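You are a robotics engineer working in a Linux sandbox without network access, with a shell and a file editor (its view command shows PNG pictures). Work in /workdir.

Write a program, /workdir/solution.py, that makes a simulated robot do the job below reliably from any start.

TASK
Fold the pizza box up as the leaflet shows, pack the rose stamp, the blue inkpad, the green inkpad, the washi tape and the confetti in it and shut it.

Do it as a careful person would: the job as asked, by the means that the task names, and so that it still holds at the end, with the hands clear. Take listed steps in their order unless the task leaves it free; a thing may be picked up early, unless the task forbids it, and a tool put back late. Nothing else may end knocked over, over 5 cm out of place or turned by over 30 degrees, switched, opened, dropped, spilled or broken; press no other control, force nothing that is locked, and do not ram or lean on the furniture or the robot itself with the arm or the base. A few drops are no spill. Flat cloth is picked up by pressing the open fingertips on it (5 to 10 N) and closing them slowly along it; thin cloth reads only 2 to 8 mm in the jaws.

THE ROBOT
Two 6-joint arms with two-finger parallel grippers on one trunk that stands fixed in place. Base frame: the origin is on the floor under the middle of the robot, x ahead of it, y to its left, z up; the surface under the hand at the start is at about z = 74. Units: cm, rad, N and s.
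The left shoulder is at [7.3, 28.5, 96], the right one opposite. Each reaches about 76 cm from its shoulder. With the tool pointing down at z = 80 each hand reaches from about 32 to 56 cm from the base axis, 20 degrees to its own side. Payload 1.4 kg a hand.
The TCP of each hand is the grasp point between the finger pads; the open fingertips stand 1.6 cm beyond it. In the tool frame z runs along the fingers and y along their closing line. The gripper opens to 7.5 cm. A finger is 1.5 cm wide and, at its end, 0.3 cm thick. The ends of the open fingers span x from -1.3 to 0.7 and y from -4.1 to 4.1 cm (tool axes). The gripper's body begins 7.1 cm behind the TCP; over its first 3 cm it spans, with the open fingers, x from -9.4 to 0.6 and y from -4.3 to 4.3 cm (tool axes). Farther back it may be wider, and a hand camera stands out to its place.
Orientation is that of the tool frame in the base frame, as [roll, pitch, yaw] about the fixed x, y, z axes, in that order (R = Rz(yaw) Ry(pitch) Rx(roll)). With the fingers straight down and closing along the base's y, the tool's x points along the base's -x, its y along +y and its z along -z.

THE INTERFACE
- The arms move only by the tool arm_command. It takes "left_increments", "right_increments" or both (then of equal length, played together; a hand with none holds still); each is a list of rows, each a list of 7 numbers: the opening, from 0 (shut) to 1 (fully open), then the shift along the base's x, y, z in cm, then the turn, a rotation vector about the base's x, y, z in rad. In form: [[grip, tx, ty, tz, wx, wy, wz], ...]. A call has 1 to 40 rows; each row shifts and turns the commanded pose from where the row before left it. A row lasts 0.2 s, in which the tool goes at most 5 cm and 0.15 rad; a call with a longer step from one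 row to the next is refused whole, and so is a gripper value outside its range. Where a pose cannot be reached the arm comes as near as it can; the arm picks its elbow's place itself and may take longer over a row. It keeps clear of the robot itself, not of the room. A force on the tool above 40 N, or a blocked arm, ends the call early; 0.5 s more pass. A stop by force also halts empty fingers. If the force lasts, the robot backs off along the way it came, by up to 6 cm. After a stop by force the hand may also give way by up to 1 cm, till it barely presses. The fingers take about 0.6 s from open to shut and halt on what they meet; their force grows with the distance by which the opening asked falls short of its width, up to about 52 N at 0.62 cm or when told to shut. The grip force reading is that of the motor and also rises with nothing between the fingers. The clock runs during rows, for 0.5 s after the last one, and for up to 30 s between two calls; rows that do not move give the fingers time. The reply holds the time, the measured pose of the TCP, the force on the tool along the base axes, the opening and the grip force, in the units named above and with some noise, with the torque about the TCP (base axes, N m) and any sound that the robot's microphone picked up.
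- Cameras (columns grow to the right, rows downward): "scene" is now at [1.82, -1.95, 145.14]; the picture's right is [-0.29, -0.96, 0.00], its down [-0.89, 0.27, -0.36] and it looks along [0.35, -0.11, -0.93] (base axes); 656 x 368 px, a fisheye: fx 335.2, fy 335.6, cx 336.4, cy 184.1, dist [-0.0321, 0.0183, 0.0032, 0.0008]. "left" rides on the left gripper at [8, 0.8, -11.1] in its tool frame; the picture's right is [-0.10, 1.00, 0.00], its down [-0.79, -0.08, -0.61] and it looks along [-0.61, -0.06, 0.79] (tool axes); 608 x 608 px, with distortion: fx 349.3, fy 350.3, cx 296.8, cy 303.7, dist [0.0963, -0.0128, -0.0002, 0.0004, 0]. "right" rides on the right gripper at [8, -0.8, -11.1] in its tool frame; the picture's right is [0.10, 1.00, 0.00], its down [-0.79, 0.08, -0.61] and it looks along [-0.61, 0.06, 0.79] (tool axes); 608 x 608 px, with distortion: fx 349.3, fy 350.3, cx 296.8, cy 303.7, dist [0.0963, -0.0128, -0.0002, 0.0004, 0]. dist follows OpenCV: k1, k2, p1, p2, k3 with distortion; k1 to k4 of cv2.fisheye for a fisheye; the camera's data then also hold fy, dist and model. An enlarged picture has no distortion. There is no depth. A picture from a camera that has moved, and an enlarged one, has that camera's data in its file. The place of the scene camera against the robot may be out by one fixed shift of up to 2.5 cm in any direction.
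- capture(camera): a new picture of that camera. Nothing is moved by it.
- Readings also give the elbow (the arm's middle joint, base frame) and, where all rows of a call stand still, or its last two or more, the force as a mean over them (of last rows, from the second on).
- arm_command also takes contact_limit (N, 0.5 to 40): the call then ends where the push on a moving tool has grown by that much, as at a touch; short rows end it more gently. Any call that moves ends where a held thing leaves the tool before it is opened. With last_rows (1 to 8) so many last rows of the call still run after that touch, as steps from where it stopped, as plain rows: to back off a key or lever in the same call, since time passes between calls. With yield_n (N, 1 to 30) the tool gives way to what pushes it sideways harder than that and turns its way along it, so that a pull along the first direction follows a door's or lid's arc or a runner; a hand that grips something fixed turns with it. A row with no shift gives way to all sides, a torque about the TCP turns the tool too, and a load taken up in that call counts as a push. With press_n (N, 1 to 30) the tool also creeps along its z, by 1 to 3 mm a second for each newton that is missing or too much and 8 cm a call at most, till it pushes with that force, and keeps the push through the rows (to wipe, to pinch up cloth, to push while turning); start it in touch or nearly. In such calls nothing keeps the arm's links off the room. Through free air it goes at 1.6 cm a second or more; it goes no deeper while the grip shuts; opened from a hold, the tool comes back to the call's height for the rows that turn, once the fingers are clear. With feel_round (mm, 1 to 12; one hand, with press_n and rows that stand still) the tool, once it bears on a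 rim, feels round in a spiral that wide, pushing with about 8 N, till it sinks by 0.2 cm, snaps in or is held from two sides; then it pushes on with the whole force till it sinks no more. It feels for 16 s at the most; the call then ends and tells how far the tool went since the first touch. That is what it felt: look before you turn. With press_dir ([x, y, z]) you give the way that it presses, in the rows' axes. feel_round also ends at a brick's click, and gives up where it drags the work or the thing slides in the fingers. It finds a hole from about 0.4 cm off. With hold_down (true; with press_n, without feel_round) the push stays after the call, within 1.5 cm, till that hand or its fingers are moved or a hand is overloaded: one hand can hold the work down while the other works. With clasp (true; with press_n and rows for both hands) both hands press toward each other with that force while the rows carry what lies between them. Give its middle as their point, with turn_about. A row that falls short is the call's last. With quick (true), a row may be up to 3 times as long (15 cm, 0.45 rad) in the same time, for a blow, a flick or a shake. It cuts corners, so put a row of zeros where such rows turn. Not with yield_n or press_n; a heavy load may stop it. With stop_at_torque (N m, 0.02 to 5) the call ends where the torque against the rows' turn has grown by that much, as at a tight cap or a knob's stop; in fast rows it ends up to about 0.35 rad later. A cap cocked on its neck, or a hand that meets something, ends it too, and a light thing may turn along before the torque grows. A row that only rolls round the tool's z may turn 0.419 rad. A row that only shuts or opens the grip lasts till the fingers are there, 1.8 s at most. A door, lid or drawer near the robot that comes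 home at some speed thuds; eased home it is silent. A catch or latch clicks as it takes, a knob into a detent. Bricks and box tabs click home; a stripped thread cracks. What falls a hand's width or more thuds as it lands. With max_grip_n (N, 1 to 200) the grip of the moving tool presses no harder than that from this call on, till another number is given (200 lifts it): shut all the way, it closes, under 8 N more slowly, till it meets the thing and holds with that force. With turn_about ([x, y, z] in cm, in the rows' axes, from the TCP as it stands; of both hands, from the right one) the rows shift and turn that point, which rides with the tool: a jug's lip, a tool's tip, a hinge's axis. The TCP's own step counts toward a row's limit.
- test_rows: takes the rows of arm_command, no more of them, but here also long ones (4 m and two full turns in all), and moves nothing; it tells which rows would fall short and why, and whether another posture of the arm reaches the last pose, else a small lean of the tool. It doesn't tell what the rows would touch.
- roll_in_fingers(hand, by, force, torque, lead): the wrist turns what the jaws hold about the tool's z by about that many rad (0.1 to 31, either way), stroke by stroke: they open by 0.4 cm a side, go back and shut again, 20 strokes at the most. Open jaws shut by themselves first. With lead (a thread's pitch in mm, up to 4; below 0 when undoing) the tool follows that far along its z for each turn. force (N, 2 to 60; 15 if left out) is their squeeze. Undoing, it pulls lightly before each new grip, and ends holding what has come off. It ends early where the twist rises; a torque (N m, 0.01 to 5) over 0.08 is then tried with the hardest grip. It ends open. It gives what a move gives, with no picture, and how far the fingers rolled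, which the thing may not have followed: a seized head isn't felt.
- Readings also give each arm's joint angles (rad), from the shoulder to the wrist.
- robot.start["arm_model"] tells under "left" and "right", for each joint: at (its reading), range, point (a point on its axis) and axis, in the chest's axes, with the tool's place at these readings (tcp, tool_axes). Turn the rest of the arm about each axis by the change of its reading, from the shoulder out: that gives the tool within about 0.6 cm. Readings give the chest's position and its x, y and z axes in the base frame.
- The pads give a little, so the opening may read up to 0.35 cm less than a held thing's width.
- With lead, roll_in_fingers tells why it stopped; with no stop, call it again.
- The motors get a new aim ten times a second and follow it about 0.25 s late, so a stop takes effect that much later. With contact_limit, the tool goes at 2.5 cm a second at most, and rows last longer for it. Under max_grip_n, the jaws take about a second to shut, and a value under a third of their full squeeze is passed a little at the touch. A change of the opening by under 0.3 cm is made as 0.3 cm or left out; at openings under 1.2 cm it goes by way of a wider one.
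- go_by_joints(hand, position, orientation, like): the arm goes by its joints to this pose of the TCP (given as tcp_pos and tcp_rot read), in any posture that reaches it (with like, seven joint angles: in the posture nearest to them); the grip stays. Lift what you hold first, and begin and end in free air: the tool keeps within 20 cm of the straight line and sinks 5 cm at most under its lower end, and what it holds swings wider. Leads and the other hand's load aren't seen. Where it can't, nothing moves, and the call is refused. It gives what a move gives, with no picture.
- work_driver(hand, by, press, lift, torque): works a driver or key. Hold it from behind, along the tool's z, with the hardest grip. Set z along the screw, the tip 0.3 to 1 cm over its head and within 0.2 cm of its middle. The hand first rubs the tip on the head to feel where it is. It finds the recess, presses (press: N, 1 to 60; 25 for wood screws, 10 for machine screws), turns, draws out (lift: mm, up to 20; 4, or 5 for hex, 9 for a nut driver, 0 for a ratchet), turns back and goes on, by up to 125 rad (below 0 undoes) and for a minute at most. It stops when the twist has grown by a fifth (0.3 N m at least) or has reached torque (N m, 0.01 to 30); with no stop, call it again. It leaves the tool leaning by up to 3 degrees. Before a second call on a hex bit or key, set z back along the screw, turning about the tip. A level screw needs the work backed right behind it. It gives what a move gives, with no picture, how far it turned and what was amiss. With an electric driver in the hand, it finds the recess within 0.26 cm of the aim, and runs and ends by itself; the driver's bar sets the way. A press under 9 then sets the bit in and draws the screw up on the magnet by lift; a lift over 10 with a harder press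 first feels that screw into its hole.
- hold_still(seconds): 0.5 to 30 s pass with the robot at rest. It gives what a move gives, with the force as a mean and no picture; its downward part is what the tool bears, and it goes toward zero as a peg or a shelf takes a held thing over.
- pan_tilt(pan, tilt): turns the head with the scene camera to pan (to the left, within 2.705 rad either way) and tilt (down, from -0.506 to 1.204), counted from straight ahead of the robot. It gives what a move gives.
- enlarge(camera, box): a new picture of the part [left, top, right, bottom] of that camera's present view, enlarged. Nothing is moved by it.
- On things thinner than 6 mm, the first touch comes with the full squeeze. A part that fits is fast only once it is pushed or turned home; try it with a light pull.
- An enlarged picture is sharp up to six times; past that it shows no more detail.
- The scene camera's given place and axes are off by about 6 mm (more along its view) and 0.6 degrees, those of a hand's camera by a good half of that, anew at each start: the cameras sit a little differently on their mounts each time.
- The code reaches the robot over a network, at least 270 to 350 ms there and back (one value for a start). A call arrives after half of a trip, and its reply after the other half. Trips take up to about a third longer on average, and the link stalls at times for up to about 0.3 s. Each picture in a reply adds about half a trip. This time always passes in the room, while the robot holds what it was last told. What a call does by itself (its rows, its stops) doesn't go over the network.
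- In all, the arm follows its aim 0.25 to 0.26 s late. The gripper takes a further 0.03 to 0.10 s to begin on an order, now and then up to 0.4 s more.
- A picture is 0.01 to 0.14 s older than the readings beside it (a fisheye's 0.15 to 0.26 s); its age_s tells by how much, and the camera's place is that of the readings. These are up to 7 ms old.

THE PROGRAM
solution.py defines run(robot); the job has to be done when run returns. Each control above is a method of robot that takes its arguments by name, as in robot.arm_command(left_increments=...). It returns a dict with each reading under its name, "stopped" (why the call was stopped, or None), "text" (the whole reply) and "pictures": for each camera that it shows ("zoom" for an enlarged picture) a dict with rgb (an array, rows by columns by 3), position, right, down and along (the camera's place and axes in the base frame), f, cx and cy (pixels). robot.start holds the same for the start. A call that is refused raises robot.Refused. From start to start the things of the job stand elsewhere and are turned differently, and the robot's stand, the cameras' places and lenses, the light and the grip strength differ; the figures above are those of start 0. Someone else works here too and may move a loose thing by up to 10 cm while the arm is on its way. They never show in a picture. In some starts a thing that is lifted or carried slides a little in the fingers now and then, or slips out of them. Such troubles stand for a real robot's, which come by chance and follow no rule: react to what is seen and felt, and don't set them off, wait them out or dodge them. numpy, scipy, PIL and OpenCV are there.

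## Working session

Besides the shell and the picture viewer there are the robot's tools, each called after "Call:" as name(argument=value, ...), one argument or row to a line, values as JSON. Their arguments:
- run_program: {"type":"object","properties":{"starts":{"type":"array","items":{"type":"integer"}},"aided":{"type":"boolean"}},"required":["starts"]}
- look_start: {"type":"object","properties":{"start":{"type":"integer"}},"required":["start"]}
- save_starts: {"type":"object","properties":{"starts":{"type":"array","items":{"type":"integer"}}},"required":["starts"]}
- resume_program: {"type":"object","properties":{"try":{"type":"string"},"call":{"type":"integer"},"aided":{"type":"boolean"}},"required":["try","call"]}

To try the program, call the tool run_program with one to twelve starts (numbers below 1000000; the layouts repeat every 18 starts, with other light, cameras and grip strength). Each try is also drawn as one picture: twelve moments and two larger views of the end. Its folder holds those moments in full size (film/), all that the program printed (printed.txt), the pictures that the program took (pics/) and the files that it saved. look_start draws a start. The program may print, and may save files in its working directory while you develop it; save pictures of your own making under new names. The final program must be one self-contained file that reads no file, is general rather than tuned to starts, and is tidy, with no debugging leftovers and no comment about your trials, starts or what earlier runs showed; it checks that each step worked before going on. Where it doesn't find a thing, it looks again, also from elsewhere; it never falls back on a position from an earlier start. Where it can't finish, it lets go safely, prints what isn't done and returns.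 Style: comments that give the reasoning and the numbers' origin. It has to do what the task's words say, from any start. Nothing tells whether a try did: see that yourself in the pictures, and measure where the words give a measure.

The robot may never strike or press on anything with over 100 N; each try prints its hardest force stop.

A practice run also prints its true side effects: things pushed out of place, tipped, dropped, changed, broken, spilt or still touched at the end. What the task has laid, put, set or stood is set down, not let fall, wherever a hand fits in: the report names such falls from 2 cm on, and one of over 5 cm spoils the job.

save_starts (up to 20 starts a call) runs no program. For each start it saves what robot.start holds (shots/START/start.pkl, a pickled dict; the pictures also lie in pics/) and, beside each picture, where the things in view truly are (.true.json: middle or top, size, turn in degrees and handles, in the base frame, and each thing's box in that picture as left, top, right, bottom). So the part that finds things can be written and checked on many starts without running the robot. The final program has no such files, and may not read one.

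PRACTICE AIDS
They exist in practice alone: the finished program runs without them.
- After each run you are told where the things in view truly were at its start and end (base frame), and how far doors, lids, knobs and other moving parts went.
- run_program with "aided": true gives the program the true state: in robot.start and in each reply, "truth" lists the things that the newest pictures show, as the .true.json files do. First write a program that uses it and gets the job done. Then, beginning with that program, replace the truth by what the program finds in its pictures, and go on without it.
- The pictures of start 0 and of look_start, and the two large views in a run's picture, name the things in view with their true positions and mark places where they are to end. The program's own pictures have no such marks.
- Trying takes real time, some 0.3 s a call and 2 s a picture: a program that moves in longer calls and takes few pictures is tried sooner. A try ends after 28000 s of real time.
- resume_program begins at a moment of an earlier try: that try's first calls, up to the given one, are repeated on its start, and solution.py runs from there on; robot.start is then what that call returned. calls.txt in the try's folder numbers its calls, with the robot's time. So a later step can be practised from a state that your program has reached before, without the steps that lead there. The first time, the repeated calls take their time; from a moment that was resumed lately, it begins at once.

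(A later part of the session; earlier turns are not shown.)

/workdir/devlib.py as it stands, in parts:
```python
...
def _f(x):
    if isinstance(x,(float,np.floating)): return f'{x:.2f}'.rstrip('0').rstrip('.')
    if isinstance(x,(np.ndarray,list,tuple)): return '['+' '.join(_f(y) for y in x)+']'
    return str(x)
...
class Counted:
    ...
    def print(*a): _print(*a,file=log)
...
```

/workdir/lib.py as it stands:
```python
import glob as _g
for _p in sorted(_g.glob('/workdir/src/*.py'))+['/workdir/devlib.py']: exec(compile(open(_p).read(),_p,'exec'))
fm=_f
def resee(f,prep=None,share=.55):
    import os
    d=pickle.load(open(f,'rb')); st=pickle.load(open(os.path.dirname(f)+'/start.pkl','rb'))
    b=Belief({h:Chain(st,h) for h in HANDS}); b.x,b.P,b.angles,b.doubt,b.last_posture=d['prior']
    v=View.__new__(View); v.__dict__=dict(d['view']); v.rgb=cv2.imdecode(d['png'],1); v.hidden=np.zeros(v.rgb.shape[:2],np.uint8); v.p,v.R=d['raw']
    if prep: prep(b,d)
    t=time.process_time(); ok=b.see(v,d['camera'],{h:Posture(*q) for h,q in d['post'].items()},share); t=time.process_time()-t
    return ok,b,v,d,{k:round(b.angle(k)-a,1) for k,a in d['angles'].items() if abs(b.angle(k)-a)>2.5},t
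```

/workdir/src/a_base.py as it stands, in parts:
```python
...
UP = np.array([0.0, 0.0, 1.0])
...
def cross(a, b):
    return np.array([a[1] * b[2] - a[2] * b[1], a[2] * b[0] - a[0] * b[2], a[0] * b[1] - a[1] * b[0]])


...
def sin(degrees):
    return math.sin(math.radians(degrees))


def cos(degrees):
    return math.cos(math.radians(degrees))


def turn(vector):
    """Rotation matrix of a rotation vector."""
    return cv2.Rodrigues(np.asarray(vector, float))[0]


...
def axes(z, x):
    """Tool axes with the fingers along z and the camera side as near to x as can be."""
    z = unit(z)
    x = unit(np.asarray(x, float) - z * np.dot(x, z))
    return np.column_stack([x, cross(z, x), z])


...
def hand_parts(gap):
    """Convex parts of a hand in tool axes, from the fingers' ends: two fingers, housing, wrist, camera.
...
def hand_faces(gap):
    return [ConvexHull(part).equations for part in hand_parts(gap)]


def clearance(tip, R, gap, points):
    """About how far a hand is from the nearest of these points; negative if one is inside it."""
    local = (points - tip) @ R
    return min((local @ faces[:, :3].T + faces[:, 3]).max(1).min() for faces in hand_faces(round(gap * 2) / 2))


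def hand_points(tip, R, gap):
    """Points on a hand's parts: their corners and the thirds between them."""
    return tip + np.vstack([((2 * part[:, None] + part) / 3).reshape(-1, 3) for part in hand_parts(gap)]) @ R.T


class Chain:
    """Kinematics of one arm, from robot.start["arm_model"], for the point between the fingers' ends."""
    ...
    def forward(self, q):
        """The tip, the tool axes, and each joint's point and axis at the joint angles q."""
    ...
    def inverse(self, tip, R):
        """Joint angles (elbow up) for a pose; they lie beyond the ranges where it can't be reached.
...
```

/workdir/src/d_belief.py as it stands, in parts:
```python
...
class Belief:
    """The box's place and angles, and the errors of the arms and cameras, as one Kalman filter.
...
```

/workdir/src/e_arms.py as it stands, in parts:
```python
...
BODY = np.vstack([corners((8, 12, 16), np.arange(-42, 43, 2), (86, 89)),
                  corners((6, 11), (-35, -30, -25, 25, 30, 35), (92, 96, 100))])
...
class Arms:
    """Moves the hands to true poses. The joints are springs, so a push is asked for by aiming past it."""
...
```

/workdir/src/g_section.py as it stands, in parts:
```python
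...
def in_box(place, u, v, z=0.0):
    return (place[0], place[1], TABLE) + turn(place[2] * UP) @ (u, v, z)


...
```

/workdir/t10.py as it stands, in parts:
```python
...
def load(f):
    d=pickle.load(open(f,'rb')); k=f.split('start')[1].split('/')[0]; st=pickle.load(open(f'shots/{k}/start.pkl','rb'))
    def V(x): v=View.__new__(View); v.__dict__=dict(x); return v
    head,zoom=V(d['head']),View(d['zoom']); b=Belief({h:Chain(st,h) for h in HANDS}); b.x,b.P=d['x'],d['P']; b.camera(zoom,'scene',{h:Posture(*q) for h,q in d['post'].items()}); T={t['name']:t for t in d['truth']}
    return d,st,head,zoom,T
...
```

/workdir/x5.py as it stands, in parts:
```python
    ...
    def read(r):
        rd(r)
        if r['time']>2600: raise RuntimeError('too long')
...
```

```bash
cd /workdir; for s in 088_start{3,4,5,6,7,11,13,15} 084_start{0,8,10,14}; do sed -n '/===== fold_back/,/===== pack/p' runs/$s/log.txt | python -c "
import sys,re
L=sys.stdin.read().splitlines(); out=[]
for i,l in enumerate(L):
    if ' nip ' in l:
        st=[x for x in L[:i] if ' style ' in x][-1]; w=st.split()[2]; t=[x for x in L[:i] if ' touch ' in x][-1]
        nx=[x for x in L[i:] if ' angle '+w in x][0]
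        out.append(f\"{w[-1]}{re.search(r'\[.*?\]',st)[0]}{st.split(' | ')[0].split()[-1]} x={re.search(r'\[([0-9.]*) [^|]*$',l)[1]} t{re.search(r'\[.*?\]',t)[0]} -> {re.search(w+'=([0-9]*)',l)[1]}/{re.search(w+'=([0-9]*)',nx)[1]}\")
print('$s'); print('  '+'\n  '.join(out))
"; done
```

```text
088_start3
  L[1 0 0]0.37 x=39.1 t[-0.45 -0.25 0.06] -> 141/74
  L[1 0 0]0.36 x=39.3 t[-0.49 -0.24 -0.01] -> 140/77
  L[1 0 0]0.34 x=39.4 t[-0.41 -0.29 -0.01] -> 145/81
  R[1 0 0]0.56 x=38.4 t[-0.46 0.03 -0.1] -> 162/87
088_start4
  L[1 0 0]0.41 x=37.7 t[-0.39 -0.36 0] -> 141/76
  L[1 0 0]0.41 x=37.7 t[-0.35 -0.36 -0.01] -> 151/83
  L[1 0 0]0.45 x=38 t[-0.47 -0.23 -0.02] -> 149/85
  R[1 0 0]0.25 x=38.6 t[-0.35 -0.03 -0.1] -> 162/87
088_start5
  L[1 0 0]0.32 x=41.2 t[-0.57 -0.15 -0.03] -> 149/78
  L[1 0 0]0.31 x=41.1 t[-0.62 -0.19 0.04] -> 157/86
  R[1 0 0]0.56 x=39.9 t[-0.44 0.14 -0.14] -> 164/87
088_start6
  L[1 0 0]0.38 x=39.4 t[-0.49 -0.31 0.01] -> 157/82
  L[1 0 0]0.38 x=39.2 t[-0.34 -0.24 -0.02] -> 164/90
  R[1 0 0]0.39 x=37.2 t[-0.47 -0.02 -0.06] -> 162/88
088_start7
  L[1 0 0]0.24 x=41.7 t[-0.39 -0.3 0] -> 140/75
  L[1 0 0]0.42 x=40.6 t[-0.43 -0.26 0.02] -> 150/82
  L[1 0 0]0.41 x=40.5 t[-0.25 -0.28 0.01] -> 157/88
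  R[1 0 0]0.56 x=39.2 t[-0.16 0.41 -0.12] -> 151/79
  R[1 0 0]0.56 x=39.2 t[-0.27 0.24 -0.11] -> 168/91
088_start11
  L[1 0 0]0.4 x=39.9 t[-0.49 -0.28 0.02] -> 143/76
  L[1 0 0]0.4 x=39.8 t[-0.43 -0.32 -0.02] -> 156/88
  R[1 0 0]0.48 x=37.3 t[-0.13 0.16 -0.11] -> 164/87
  R[1 0 0]0.47 x=37.2 t[-0.05 0.07 -0.09] -> 163/92
088_start13
  L[1 0 0]0.37 x=40.3 t[-0.43 -0.24 0.03] -> 153/80
  L[1 0 0]0.38 x=40.1 t[-0.46 -0.23 0.01] -> 159/87
  R[1 0 0]0.56 x=38.2 t[-0.13 0.13 -0.03] -> 163/87
  R[1 0 0]0.56 x=38.2 t[-0.21 0.17 -0.04] -> 166/93
088_start15
  L[1 0 0]0.38 x=40.1 t[-0.35 -0.31 0.03] -> 146/77
  L[1 0 0]0.37 x=40 t[-0.36 -0.3 0.02] -> 158/86
  R[1 0 0]0.52 x=39.6 t[-0.35 0.12 -0.09] -> 163/86
  R[1 0 0]0.53 x=39.6 t[-0.36 0.09 -0.03] -> 165/93
084_start0
  L[1 0 0]0.42 x=39.2 t[-0.42 -0.41 -0.03] -> 151/80
  L[1 0 0]0.41 x=39.1 t[-0.56 -0.34 0.01] -> 156/86
  R[1 0 0]0.41 x=38.5 t[-0.42 -0.02 -0.14] -> 168/90
084_start8
  L[1 0 0]0.32 x=40.7 t[-0.51 -0.32 0.01] -> 144/76
  L[1 0 0]0.31 x=40.7 t[-0.5 -0.29 0] -> 150/82
  L[1 0 0]0.31 x=40.5 t[-0.41 -0.31 -0.04] -> 158/88
  R[1 0 0]0.56 x=39.2 t[-0.46 -0.02 -0.11] -> 165/87
084_start10
  L[1 0 0]0.2 x=40.5 t[-0.46 -0.35 0.03] -> 143/76
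  L[1 0 0]0.19 x=40.5 t[-0.51 -0.34 0.02] -> 155/87
  R[1 0 0]0.56 x=38 t[-0.15 0.03 -0.02] -> 159/84
  R[1 0 0]0.55 x=37.8 t[-0.14 0.06 0.01] -> 167/92
084_start14
  L[1 0 0]0.43 x=39.8 t[-0.4 -0.32 0.01] -> 151/79
  L[1 0 0]0.43 x=39.7 t[-0.5 -0.31 0.03] -> 157/87
  R[1 0 0]0.47 x=38.3 t[-0.29 0.17 -0.11] -> 164/86
  R[1 0 0]0.49 x=38.3 t[-0.36 0.04 -0.08] -> 169/94
```

```bash
cd /workdir; f(){ sed 's/ z7[0-9.]*$//' | cut -c1-${1:-170}; }; echo "# 15"; grep -A1 -B3 "STOP" runs/088_start15/log.txt | grep -v trying | f 330; echo "# 7"; grep -B6 -A12 "blocked" runs/088_start7/log.txt | grep -v -E "STOP|trying"| f 140; echo "# 4"; grep -B5 -A2 -E "STOP.*(pick|put|pack)|missed the rose" runs/088_start4/log.txt | f 220; echo "# 6"; grep -B4 -A3 "missed the ear" runs/088_start6/log.txt | f 140
```

```text
# 15
571/247 ear earFR 1 12 0.3 | earFL=168 earFR=-0 earBL=88 earBR=88 [39.4 21.5 -1]
571/247 pin [[-6 -16.5] -143 33 -90] 0.15 | earFL=168 earFR=-0 earBL=88 earBR=88 [39.4 21.5 -1]
583/251 touch [-0.53 -0.61 -0.06] | earFL=89 earFR=-0 earBL=88 earBR=88 [39.5 21.8 -1]
  STOP in move:969 < land:1269 < pin:1528 < turn_ear:1552 rows 2 tip [33.14 3.85 74.11] z [0.43 0.29 -0.86] F [-0.8, -0.9, 15.1] q [0.85 0.58 2.27 -0.24 1.64 1.73] call 252 ["right hand out of reach, approached as far as the arm can: row 2 (row 2: the arm would meet the robot's body; short by 0.5 cm and 0.017 rad)"]
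--
605/261 pinch 0.16 -12 [-12] 0 | earFL=88 earFR=-0 earBL=88 earBR=87 [38.4 19.2 -3]
614/266 ear earFR 1 0 0.1 | earFL=88 earFR=-0 earBL=88 earBR=87 [39.2 21.6 -2]
614/266 pin [[-6 -16.5] -143 25 90] 0.11 | earFL=88 earFR=-0 earBL=88 earBR=87 [39.2 21.6 -2]
  STOP in travel:1046 < hover:1253 < pin:1527 < turn_ear:1552 rows 24 tip [29.7 -1 76.29] z [0.49 0.4 -0.78] F [0.9, -1.6, 2.3] q [1.12 0.44 2.53 -0.47 1.78 -1.2] call 267 ["right hand out of reach, approached as far as the arm can: row 24 (row 24: the arm would meet the robot's body; short by 0.7 cm and 0.017 rad)"]
# 7
685/288 leaning 1.46 [[-0.04 0.31] [-1.5 0.41]] [0.9 3.9 5.6]  | inner=104 top=76 front=90 [41.3 16.1 -4]
688/289 stroked 1.46 [[-0.06 0.26] [-1.5 0.46]] [1.1 3.9 7.8]  | inner=103 top=77 front=90 [41.3 16.1 -4]
692/290 off 2.13 [[0.88 5.45] [-0.77 4.1]] [0.9 1.2 -0.5]  | inner=102 top=77 front=90 [41.3 16.1 -4]
695/291 press 4 2.16 [[0.78 4.59] [-0.89 3.21]] [-0.5 0.4 4]  | inner=98 top=81 front=90 [41.3 16.1 -4]
697/292 press 7 2.16 [[0.78 4.36] [-0.9 2.99]] [0.6 2.8 6.2]  | inner=97 top=82 front=90 [41.3 16.1 -4]
715/301 ===== fold_back | back=0 wingL=0 flap=0 lid=-0 wingR=1 [41.4 16.2 -3]
715/301 angle flap -0.12 | back=0 wingL=0 flap=0 lid=-0 wingR=1 [41.4 16.2 -3]
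715/301 style flap [-1 0 0 40] 0.45 | back=0 wingL=0 flap=0 lid=-0 wingR=1 [41.4 16.2 -3]
724/305 touch [0.11 0.07 -0.06] | back=0 wingL=0 flap=0 lid=-0 wingR=1 [41.4 16.2 -3]
732/307 lift 5.74 [[0.33 -0.11] [-5.4 -0.3]] 40 0 | back=-0 wingL=0 flap=0 lid=0 wingR=1 [41.5 16.9 -3]
735/308 lifted 4.51 | back=-0 wingL=0 flap=0 lid=-0 wingR=1 [41.5 16.9 -4]
741/312 angle flap 1.17 | back=0 wingL=0 flap=0 lid=-0 wingR=1 [41.5 16.9 -4]
741/312 style flap [-1 0 0 40] 0.45 | back=0 wingL=0 flap=0 lid=-0 wingR=1 [41.5 16.9 -4]
749/316 touch [0.22 -0.04 -0.04] | back=0 wingL=0 flap=0 lid=-0 wingR=1 [41.5 16.9 -4]
757/318 lift 5.74 [[0.46 -0.08] [-5.28 -0.28]] 40 0 | back=-0 wingL=0 flap=0 lid=0 wingR=1 [41.6 17.6 -4]
760/319 lifted 4.65 | back=-0 wingL=0 flap=4 lid=-0 wingR=1 [41.6 17.6 -4]
766/323 angle flap 4.59 | back=0 wingL=0 flap=4 lid=-0 wingR=1 [41.6 17.6 -4]
# 4
1352/576 plan rose stamp left 0 [-0.3 3] 90 [0.21 3.25] 0.11 |  [38.8 7.9 -3]
1360/578 sight [0.3 -0 0] 6 0.93 |  [38.8 7.9 -3]
1366/581 touch [-0.15 0.39 0.15] |  [38.8 7.9 -3]
1368/583 sight [0.1 0.1 0] 9 0.95 |  [38.8 7.9 -3]
1376/585 grip 0 |  [38.8 7.9 -3]
trying again: the jaws missed the rose stamp
1387/592 stock [rose  [36.9 -3.3] 0.95] [blue  [46.9 -4] 0.87] [green [47.2 -11.3] 0.88] [washi [40.1 -11.6] 0.79] [confe [32.7 -8.2] 0.94] |  [38.8 7.9 -3]
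1387/592 plan rose stamp left 0 [-0.3 3] 90 [0.1 1.73] 0.05 |  [38.8 7.9 -3]
# 6
555/236 rolled | earFL=167 earFR=0 earBL=88 earBR=164 [38.7 15.6 2]
571/243 ear earFR 1 12 0.22 | earFL=167 earFR=0 earBL=88 earBR=164 [38.7 15.6 1]
571/243 pin [[-6 -16.5] -143 33 -90] 0.15 | earFL=167 earFR=0 earBL=88 earBR=164 [38.7 15.6 1]
582/247 touch [-0.45 -0.48 -0.07] | earFL=88 earFR=0 earBL=88 earBR=164 [38.9 15.9 2]
trying again: the jaws missed the ear
607/260 ear earFR 1 12 0.25 | earFL=88 earFR=0 earBL=88 earBR=164 [38.9 15.8 1]
607/260 pin [[-6 -16.5] -143 33 -90] 0.16 | earFL=88 earFR=0 earBL=88 earBR=164 [38.9 15.8 1]
618/264 touch [-0.45 -0.33 -0.04] | earFL=88 earFR=1 earBL=88 earBR=164 [39.1 16.1 2]
```

```bash
cd /workdir; sed -n '/===== shut/,$p' runs/088_start5/log.txt | grep -v -E "swing|see#.*(True|False) \[[-0-9 ]*\]  |see#.*scene" | sed 's/ z7[0-9.]*$//' | cut -c1-160 | sed -n 4,50p
```

```text
1431/635 held [0.33 5.06] [-1 -1.5 12.3] | back=30 flap=43 lid=-0 [39.6 6.9 -3]
1453/649 watch 0 [88.63 53.69 42.19] [38.41 6.25 -0.03] [[4.97 9.24] [-0.36 4.34]] | back=90 flap=42 lid=52 [39.3 5.6 -3]
1456/651 watch 6.31 [88.73 59.34 41.95] [38.29 5.12 -0.03] [[5.2 8.73] [-0.45 4.39]] | back=90 flap=42 lid=57 [39 4.6 -3]
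1461/653 guide [1.56 8.79] | back=86 flap=86 lid=68 [39 5 -3]
1463/654 tuck 64 [1.7 7.77] [[5.59 7.66] [-0.44 4.02]] | back=86 flap=92 lid=75 [39 5 -3]
1464/655 tuck 69 [1.32 6.98] [[5.92 7.59] [-0.22 4.34]] | back=90 flap=97 lid=71 [39 5 -3]
1466/656 tuck 76 [0.96 6.4] [[6.22 7.51] [-0.06 4.92]] | back=90 flap=98 lid=70 [39.2 4.7 -3]
1467/657 tuck 82 [0.47 6.02] [[6.51 7.49] [0.12 5.58]] | back=90 flap=97 lid=70 [39.4 4.5 -3]
1469/659 red -0.01 | back=90 flap=97 lid=70 [39.4 4.5 -3]
1471/660 pressed 0.5 2.26 | back=90 flap=97 lid=70 [39.5 4.3 -3]
1473/661 pressed 2 2.16 | back=90 flap=97 lid=70 [39.5 4.3 -3]
1478/662 tuck 64 [1.33 6.63] [[6.67 8.47] [0.84 4.52]] | back=90 flap=115 lid=62 [39.3 3.8 -3]
1479/663 tuck 69 [1.5 6.36] [[7.04 8.23] [1.06 4.7]] | back=90 flap=123 lid=64 [39.3 3.4 -4]
1481/664 tuck 76 [1.43 5.82] [[7.57 7.85] [1.38 5.04]] | back=90 flap=129 lid=67 [39.3 2.9 -4]
1482/665 tuck 82 [0.44 5.43] [[7.35 6.74] [1.01 4.7]] | back=87 flap=118 lid=82 [39.3 3.1 -4]
1484/667 red 0.43 | back=87 flap=94 lid=82 [39.4 3.1 -4]
   see#114 right True [73 157 14] {'lid': -20, 'flap': -52} [-0.8 1.4 0.9]
1487/669 watch 6.97 [89.22 61.88 41.15] [38.48 4.51 -0.05] [[5.76 8.23] [0 4.06]] | back=87 flap=93 lid=82 [39.3 3.1 -4]
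1493/671 guide [2.06 8.56] | back=87 flap=93 lid=82 [39.3 3.1 -4]
1494/672 tuck 64 [2.6 8.11] [[6.62 8.08] [0.82 4.03]] | back=87 flap=93 lid=82 [39.3 3.1 -4]
1496/673 tuck 69 [2.65 7.75] [[6.84 7.56] [0.82 4.04]] | back=87 flap=93 lid=82 [39.3 2.9 -4]
1497/674 tuck 76 [2.5 7.37] [[7.17 6.84] [0.95 4.01]] | back=87 flap=93 lid=84 [39.3 2.9 -4]
1499/675 tuck 82 [1.21 6.34] [[6.79 6.01] [0.4 3.98]] | back=87 flap=90 lid=89 [39.3 3 -4]
1500/677 red 0.43 | back=87 flap=90 lid=89 [39.3 2.9 -4]
   see#115 right True [60 117 15] {'lid': -6} [-0.7 1.4 0.7]
1503/679 watch 5.09 [90.87 83.24 44.78] [38.59 4.32 -0.06] [[6.1 8.5] [0.47 4.09]] | back=87 flap=90 lid=89 [39.3 2.9 -4]
   see#116 right True [64 121 18] {'lid': -6} [-0.7 1.3 0.6]
1505/681 watch -8 [90.49 83.76 44.89] [38.72 4.17 -0.06] [[5.23 9.56] [0.41 3.99]] | back=87 flap=90 lid=89 [39.4 2.9 -4]
1508/683 watch -8 [87.67 85.84 45.86] [38.72 3.65 -0.06] [[4.83 9.5] [0.01 3.93]] | back=87 flap=90 lid=89 [39.4 2.9 -4]
1510/685 watch -8 [87.65 85.54 48.92] [38.73 3.3 -0.04] [[4.81 9.43] [-0.02 3.87]] | back=87 flap=90 lid=89 [39.3 2.6 -3]
1517/687 guide [1.9 8.18] | back=87 flap=93 lid=84 [39.7 2.8 -3]
1518/688 tuck 64 [2.67 7.75] [[5.57 9.2] [0.48 3.98]] | back=87 flap=93 lid=84 [39.6 2.2 -1]
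1520/689 tuck 69 [2.67 7.38] [[5.95 8.83] [0.55 4.04]] | back=87 flap=93 lid=84 [39.6 2.1 0]
1521/690 tuck 76 [2.65 7.21] [[6.39 8.15] [0.63 4.01]] | back=87 flap=92 lid=85 [39.6 2.1 0]
1523/691 tuck 82 [1.49 6.34] [[6.22 7.26] [0.12 3.86]] | back=87 flap=90 lid=89 [39.6 2 0]
1524/693 red 0.45 | back=87 flap=90 lid=90 [39.6 2 0]
   see#119 right True [67 120 20] {'lid': -6} [-1.1 1.2 -0.1]
1527/695 watch -8 [90.33 83.78 48.98] [38.53 3.18 -0] [[5.12 9.5] [0.33 3.91]] | back=87 flap=90 lid=90 [39.6 2 0]
   see#120 right True [71 120 25] {'lid': -6} [-0.8 1.2 0.7]
1529/697 watch -8 [90.31 83.9 46.9] [38.81 3.17 0.01] [[5.2 9.48] [0.4 3.91]] | back=87 flap=90 lid=90 [39.6 2 0]
   see#121 right True [74 120 29] {'lid': -5} [-0.7 1.1 1.1]
1531/699 watch -8 [89.96 84.28 46.25] [38.92 3.13 0.02] [[5.25 9.46] [0.41 3.9]] | back=87 flap=90 lid=90 [39.6 2 0]
   see#122 right True [78 118 33] {'lid': -6} [-0.7 1.1 1.5]
1534/701 watch -8 [90.28 84.05 45.81] [38.95 3.09 0.03] [[5.25 9.48] [0.43 3.92]] | back=87 flap=90 lid=90 [39.6 2 0]
1540/703 guide [0.85 7.35] | back=90 flap=94 lid=87 [40 2.4 1]
1542/704 tuck 64 [1.48 7.46] [[4.64 8.57] [-0.69 3.57]] | back=90 flap=94 lid=87 [40.2 2.8 3]
1543/705 tuck 69 [1.51 6.96] [[4.81 8.06] [-0.83 3.56]] | back=90 flap=94 lid=87 [40.4 3.1 5]
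```

```bash
cd /workdir; for s in 088_start{4,6,7,11,13,15}; do echo "# $s"; sed -n '/===== shut/,$p' runs/$s/log.txt | grep -E " (watch|guide|tuck|pressed|red) " | sed 's/ z7[0-9.]*$//; s/^[0-9]*\/[0-9]* //' | python -c "
import sys,re
o=[]
for l in sys.stdin:
    a,b=l.split(' | '); d=dict(re.findall(r'(\w+)=(-?\d+)',b)); y=re.search(r'\[\S+ (\S+)',b)[1]; w=a.split()
    t=f\"{d['back']}/{d['lid']}/{d['flap']} y{y}\"
    if w[0]=='watch': o.append(f'\n W{float(w[1]):.0f}(est {float(w[3]):.0f}) {t}')
    elif w[0]=='guide': o.append(f'G{w[1]},{w[2]} {t}')
    elif w[0]=='tuck': o.append(f'T{w[2]},{w[3]} {t}')
    elif w[0]=='pressed': o.append(f'P{w[2]}')
    else: o.append('r'+w[1])
print('; '.join(o).strip())
"; done
```

```text
# 088_start4
W0(est 52) 90/50/43 y6.6; 
 W8(est 62) 90/60/43 y5.8; G[1.36,8.58] 85/69/97 y6.2; T[1.74,7.77] 86/72/111 y6.2; T[1.72,7.07] 87/74/118 y6.2; T[1.47,6.32] 90/74/123 y6.2; T[0.4,5.6] 89/82/96 y6.1; r0.02; P0.97; P0.68; P0.01; r0.01
# 088_start6
W0(est 51) 90/50/42 y6.2; 
 W9(est 63) 90/60/42 y4.9; G[1.42,8.8] 85/69/94 y5.3; T[1.63,7.82] 86/72/105 y5.3; T[1.55,7.12] 86/75/110 y5.3; T[1.23,6.26] 90/75/117 y5.2; T[0.46,5.77] 87/87/92 y5.1; r0.01; P0.83; P0.46; P0.1; r-0.01
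# 088_start7
W0(est 50) 90/49/42 y5.1; 
 W10(est 60) 90/59/42 y4; G[1.47,8.41] 85/70/89 y4.5; T[1.68,7.45] 87/75/99 y4.6; T[1.49,6.88] 87/80/94 y4.6; T[1.27,6.16] 87/87/92 y4.5; T[0.75,5.98] 88/91/88 y3.9; r0; P0.58; P0.41; P0.25; r-0.01
# 088_start11
W0(est 51) 90/50/43 y7.2; 
 W9(est 62) 90/60/43 y6.1; G[1.44,8.55] 85/70/75 y6.9; T[1.53,7.58] 90/72/87 y6.9; T[1.43,7.42] 90/71/88 y6.8; T[1.06,6.73] 90/71/88 y6.7; T[0.53,6.23] 90/72/85 y6.6; r0.48; 
 W7(est 67) 89/68/48 y5.8; 
 W0(est 59) 85/65/48 y5.4; G[1.67,8.37] 85/67/98 y5.4; T[2.04,7.8] 85/70/108 y5.4; T[1.93,7.11] 86/74/110 y5.5; T[1.56,6.24] 86/79/107 y5.5; T[0.86,6.04] 87/86/92 y5.5; r-0.02; P0.46; P0.25; P-0.04; r-0.02
# 088_start13
W0(est 53) 90/51/42 y6; 
 W7(est 61) 90/58/42 y5; G[1.25,8.8] 85/68/96 y5.3; T[1.54,7.78] 86/71/108 y5.3; T[1.5,7.08] 87/74/114 y5.2; T[1.23,6.35] 90/74/118 y5.2; T[0.32,5.78] 88/86/92 y5.2; r0.27; P0.84; P0.56; P-0.03; r-0.04
# 088_start15
W0(est 54) 90/52/42 y8.9; 
 W6(est 63) 90/60/42 y8.1; G[1.34,8.56] 85/68/100 y8.2; T[1.72,7.7] 85/69/111 y8.2; T[1.71,7.12] 87/71/117 y8.2; T[1.53,6.42] 90/72/122 y8.2; T[0.35,5.63] 87/85/92 y8.2; r-0.01; P0.82; P0.67; P0.12; r-0.01
```

```bash
cd /workdir; cat > t18.py <<'E'
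from lib import *
st=pickle.load(open('runs/088_start16/start.pkl','rb')); c=Chain(st,'right'); cl=Chain(st,'left')
for q in ([0.78,0.48,2.37,-0.08,1.65,1.69],[0.85,0.58,2.27,-0.24,1.64,1.73],[1.12,0.44,2.53,-0.47,1.78,-1.2]):
    q=np.array(q); tip,R,p,a=c.forward(q)
    if q[5]>0:
        tq=np.cross(a,tip-p)@(-12*UP)/100; q=q+tq*(1/Arms.STIFFNESS+Belief.SAG); tip,R,p,a=c.forward(q)
    print('tip',tip,'x',R[:,0],'joints',p[2:].ravel()); 
    for part in hand_parts(0)[2:]:
        P=tip+part@R.T; print('   ',P[P[:,0].argmin()], end='')
    print(clearance(tip,R,0,BODY))
print()
for ql,(spot,heading,lean,roll),place in (([0.81,0.54,1.62,0.96,1.56,-0.62],((3,-16.5),-73,33,-90),(39,15.7,5)),([0.85,0.51,1.67,0.94,1.56,-0.64],((6,-16.5),-73,25,-45),(38.2,15.6,4))):
    place=np.array(place)*[1,1,1/57.3]
    away=turn((place[2]+math.radians(heading))*UP)[:,0]; R=axes(-cos(lean)*UP-sin(lean)*away,turn(math.radians(roll)*UP)@away)
    qr=c.inverse(in_box(place,*spot,.3),R); tip,R,p,a=c.forward(qr); tq=np.cross(a,tip-p)@(-12*UP)/100; qr=qr+tq*(1/Arms.STIFFNESS+Belief.SAG); tip,R,p,a=c.forward(qr)
    tl,Rl,pl,al=cl.forward(np.array(ql))
    print('R tip',tip,'x',R[:,0],p[2:].ravel()); print('L tip',tl,'x',Rl[:,0],pl[2:].ravel())
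    for i,A in enumerate(hand_parts(0)):
        PA=tip+A@R.T; PA=((2*PA[:,None]+PA)/3).reshape(-1,3)
        print(i,[round(float(((PA-tl)@Rl@f[:,:3].T+f[:,3]).max(1).min()),1) for f in hand_faces(6)])
E
python t18.py; grep -E " (ear|pin) " runs/088_start12/log.txt | cut -c1-60 | sed -n 5,7p; grep -h -E " pin " runs/08[48]_start*/log.txt | sed 's/ |.*//; s/^[0-9/]* //' | grep -E "16.5" | sort | awk '{print $2,$3,$4,$5,$6,$7}' | tr '\n' ';'
```

```text
tip [26.12 -6.92 70.26] x [-0.61  0.78 -0.1 ] joints [ 16.97 -19.15 118.72  24.64 -11.56  95.91  28.2   -8.04  89.19  26.08 -10.71  85.13]
    [19.74 -9.28 81.21]    [ 19.46 -10.02  92.33]    [15.09 -0.43 84.09]1.6470418619565734
tip [27.33 -2.02 69.06] x [-0.64  0.76 -0.07] joints [ 17.77 -16.6  117.11  24.65  -8.76  94.14  28.36  -4.54  87.91  26.67  -7.03  83.55]
    [20.49 -5.53 79.41]    [19.65 -7.2  90.41]    [15.31  2.86 82.74]2.6315990997658965
tip [28.98 -0.42 76.27] x [ 0.64 -0.76 -0.06] joints [ 11.76 -18.09 119.89  16.16  -9.    96.77  19.46  -2.17  93.2   19.65  -3.48  88.07]
    [14.75 -0.69 83.42]    [11.47 -6.03 92.63]    [21.4 -9.  87. ]-1.5524266437592564

R tip [42.89 -3.24 69.17] x [-0.92 -0.4   0.03] [ 30.33 -18.19 104.31  50.58  -8.34  92.93  54.05  -6.66  85.48  49.81  -7.05  82.33]
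L tip [32.69  5.37 84.3 ] x [-0.14  0.99 -0.02] [ 16.72  18.71 118.64  33.07   1.54 110.02  35.91  -1.43 102.71  33.21   1.35  99.09]
0 [14.7, 14.0, 16.2, 20.3, 19.8]
1 [12.4, 11.9, 15.0, 19.1, 18.6]
2 [11.0, 9.0, 10.5, 14.6, 14.1]
3 [13.3, 8.1, 5.7, 8.3, 13.4]
4 [11.8, 11.2, 8.1, 12.2, 14.4]
R tip [44.07 -2.75 69.75] x [-0.47 -0.86 -0.18] [ 29.31 -16.27 104.28  49.53  -4.34  95.04  52.88  -2.37  87.61  48.83  -3.33  84.33]
L tip [31.21  4.98 84.22] x [-0.08  1.   -0.02] [ 15.81  18.8  119.04  31.34   1.13 109.94  34.06  -1.95 102.63  31.47   0.93  99.02]
0 [15.2, 12.6, 13.9, 18.0, 17.5]
1 [13.9, 10.3, 13.1, 17.2, 16.7]
2 [12.1, 8.4, 8.9, 12.3, 12.5]
3 [14.5, 7.4, 6.9, 9.2, 11.2]
4 [13.2, 9.9, 7.7, 11.8, 13.8]
547/237 ear earFL -1 0 0.15 | earFL=0 earFR=0 earBL=89 earBR
547/237 pin [[6 -16.5] -73 25 -45] 0.09 | earFL=0 earFR=0 ea
580/251 ear earFL -1 0 0.12 | earFL=0 earFR=0 earBL=89 earBR
[[-6 -16.5] -125 33 90] 0.16;[[-6 -16.5] -125 33 90] 0.16;[[-6 -16.5] -125 33 90] 0.17;[[-6 -16.5] -125 41 45] 0.19;[[-6 -16.5] -125 41 45] 0.19;[[-6 -16.5] -125 41 45] 0.19;[[-6 -16.5] -125 41 45] 0.19;[[-6 -16.5] -125 41 45] 0.2;[[-6 -16.5] -125 41 45] 0.2;[[-6 -16.5] -125 41 45] 0.2;[[-6 -16.5] -125 41 45] 0.2;[[-6 -16.5] -125 41 45] 0.2;[[-6 -16.5] -125 41 45] 0.2;[[-6 -16.5] -125 41 45] 0.2;[[-6 -16.5] -125 41 45] 0.2;[[-6 -16.5] -143 25 -90] 0.1;[[-6 -16.5] -143 25 90] 0.11;[[-6 -16.5] -143 25 90] 0.11;[[-6 -16.5] -143 25 90] 0.11;[[-6 -16.5] -143 33 -90] 0.15;[[-6 -16.5] -143 33 -90] 0.15;[[-6 -16.5] -143 33 -90] 0.16;[[-6 -16.5] -143 33 -90] 0.2;[[-6 -16.5] -143 33 -90] 0.2;[[3 -16.5] -73 33 -90] 0.12;[[3 -16.5] -73 41 -45] 0.15;[[6 -16.5] -73 25 -45] 0.09;[[6 -16.5] -73 25 -45] 0.11;[[6 -16.5] -73 25 -45] 0.11;[[6 -16.5] -73 25 -45] 0.11;[[6 -16.5] -73 25 -90] 0.14;[[6 -16.5]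 -73 33 -45] 0.14;[[6 -16.5] -73 33 -45] 0.18;[[6 -16.5] -73 33 -90] 0.15;[[6 -16.5] -73 33 -90] 0.15;[[6 -16.5] -73 33 -90] 0.15;[[6 -16.5] -73 41 -45] 0.2;[[6 -16.5] -73 41 -90] 0.25;[[6 -16.5] -73 41 -90] 0.25;[[6 -16.5] -73 41 -90] 0.25;[[6 -16.5] -90 33 -45] 0.13;[[6 -16.5] -90 33 -45] 0.13;[[6 -16.5] -90 41 -90] 0.16;[[6 -16.5] -90 41 -90] 0.21;
```

```bash
cd /workdir; cat > t18.py <<'E'
from lib import *
import re,glob
def line(c,q):
    _,_,p,_=c.forward(q); return np.vstack([np.linspace(p[2],p[3],8),np.linspace(p[3],p[4],3)[1:],np.linspace(p[4],p[5],3)[1:]])
def dist(cl,ql,c,qr,gl=6):
    A,B=line(cl,ql),line(c,qr); d=np.linalg.norm(A[:,None]-B,axis=2); i,k=np.unravel_index(d.argmin(),d.shape)
    tl,Rl,_,_=cl.forward(ql); t,R,_,_=c.forward(qr)
    return [d.min(),i,k,clearance(tl,Rl,gl,B),clearance(t,R,0,A),clearance(tl,Rl,gl,hand_points(t,R,0))]
# the postures at the left hand's look, with the right hand pinning
for run in sorted(glob.glob('runs/088_start*')):
    st=pickle.load(open(run+'/start.pkl','rb')); c=Chain(st,'right'); cl=Chain(st,'left'); out=[]
    for f in sorted(glob.glob(run+'/see0[2-9]*.pkl')):
        d=pickle.load(open(f,'rb'))
        if d['camera']=='scene': continue
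        r=dist(cl,d['post']['left'][0],c,d['post']['right'][0])
        if r[0]<13 or r[3]<7: out.append(f[-7:-4]+_f(np.round(r,1)))
    print(run[-7:],*out)
st=pickle.load(open('runs/088_start12/start.pkl','rb')); c=Chain(st,'right'); cl=Chain(st,'left')
for ql,(spot,heading,lean,roll),place in (([0.81,0.54,1.62,0.96,1.56,-0.62],((6,-16.5),-73,25,-45),(39,15.7,5)),([0.86,0.57,1.58,0.97,1.57,-0.64],((3,-16.5),-73,33,-90),(39.2,15.1,5)),([0.85,0.51,1.67,0.94,1.56,-0.64],((6,-16.5),-73,25,-45),(38.2,15.6,4))):
    place=np.array(place)*[1,1,1/57.3]
    away=turn((place[2]+math.radians(heading))*UP)[:,0]; R=axes(-cos(lean)*UP-sin(lean)*away,turn(math.radians(roll)*UP)@away)
    qr=c.inverse(in_box(place,*spot,.3),R); print('true',_f(dist(cl,np.array(ql),c,qr)),end=' ')
    tip,R,p,a=c.forward(qr); tq=np.cross(a,tip-p)@(-12*UP)/100; qr=qr+tq*(1/Arms.STIFFNESS+Belief.SAG);  print('cmd',_f(dist(cl,np.array(ql),c,qr)))
E
python t18.py
```

```text
Traceback (most recent call last):
  File "/workdir/t18.py", line 16, in <module>
    if r[0]<13 or r[3]<7: out.append(f[-7:-4]+_f(np.round(r,1)))
                                              ^^
NameError: name '_f' is not defined. Did you mean: 'f'?
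```

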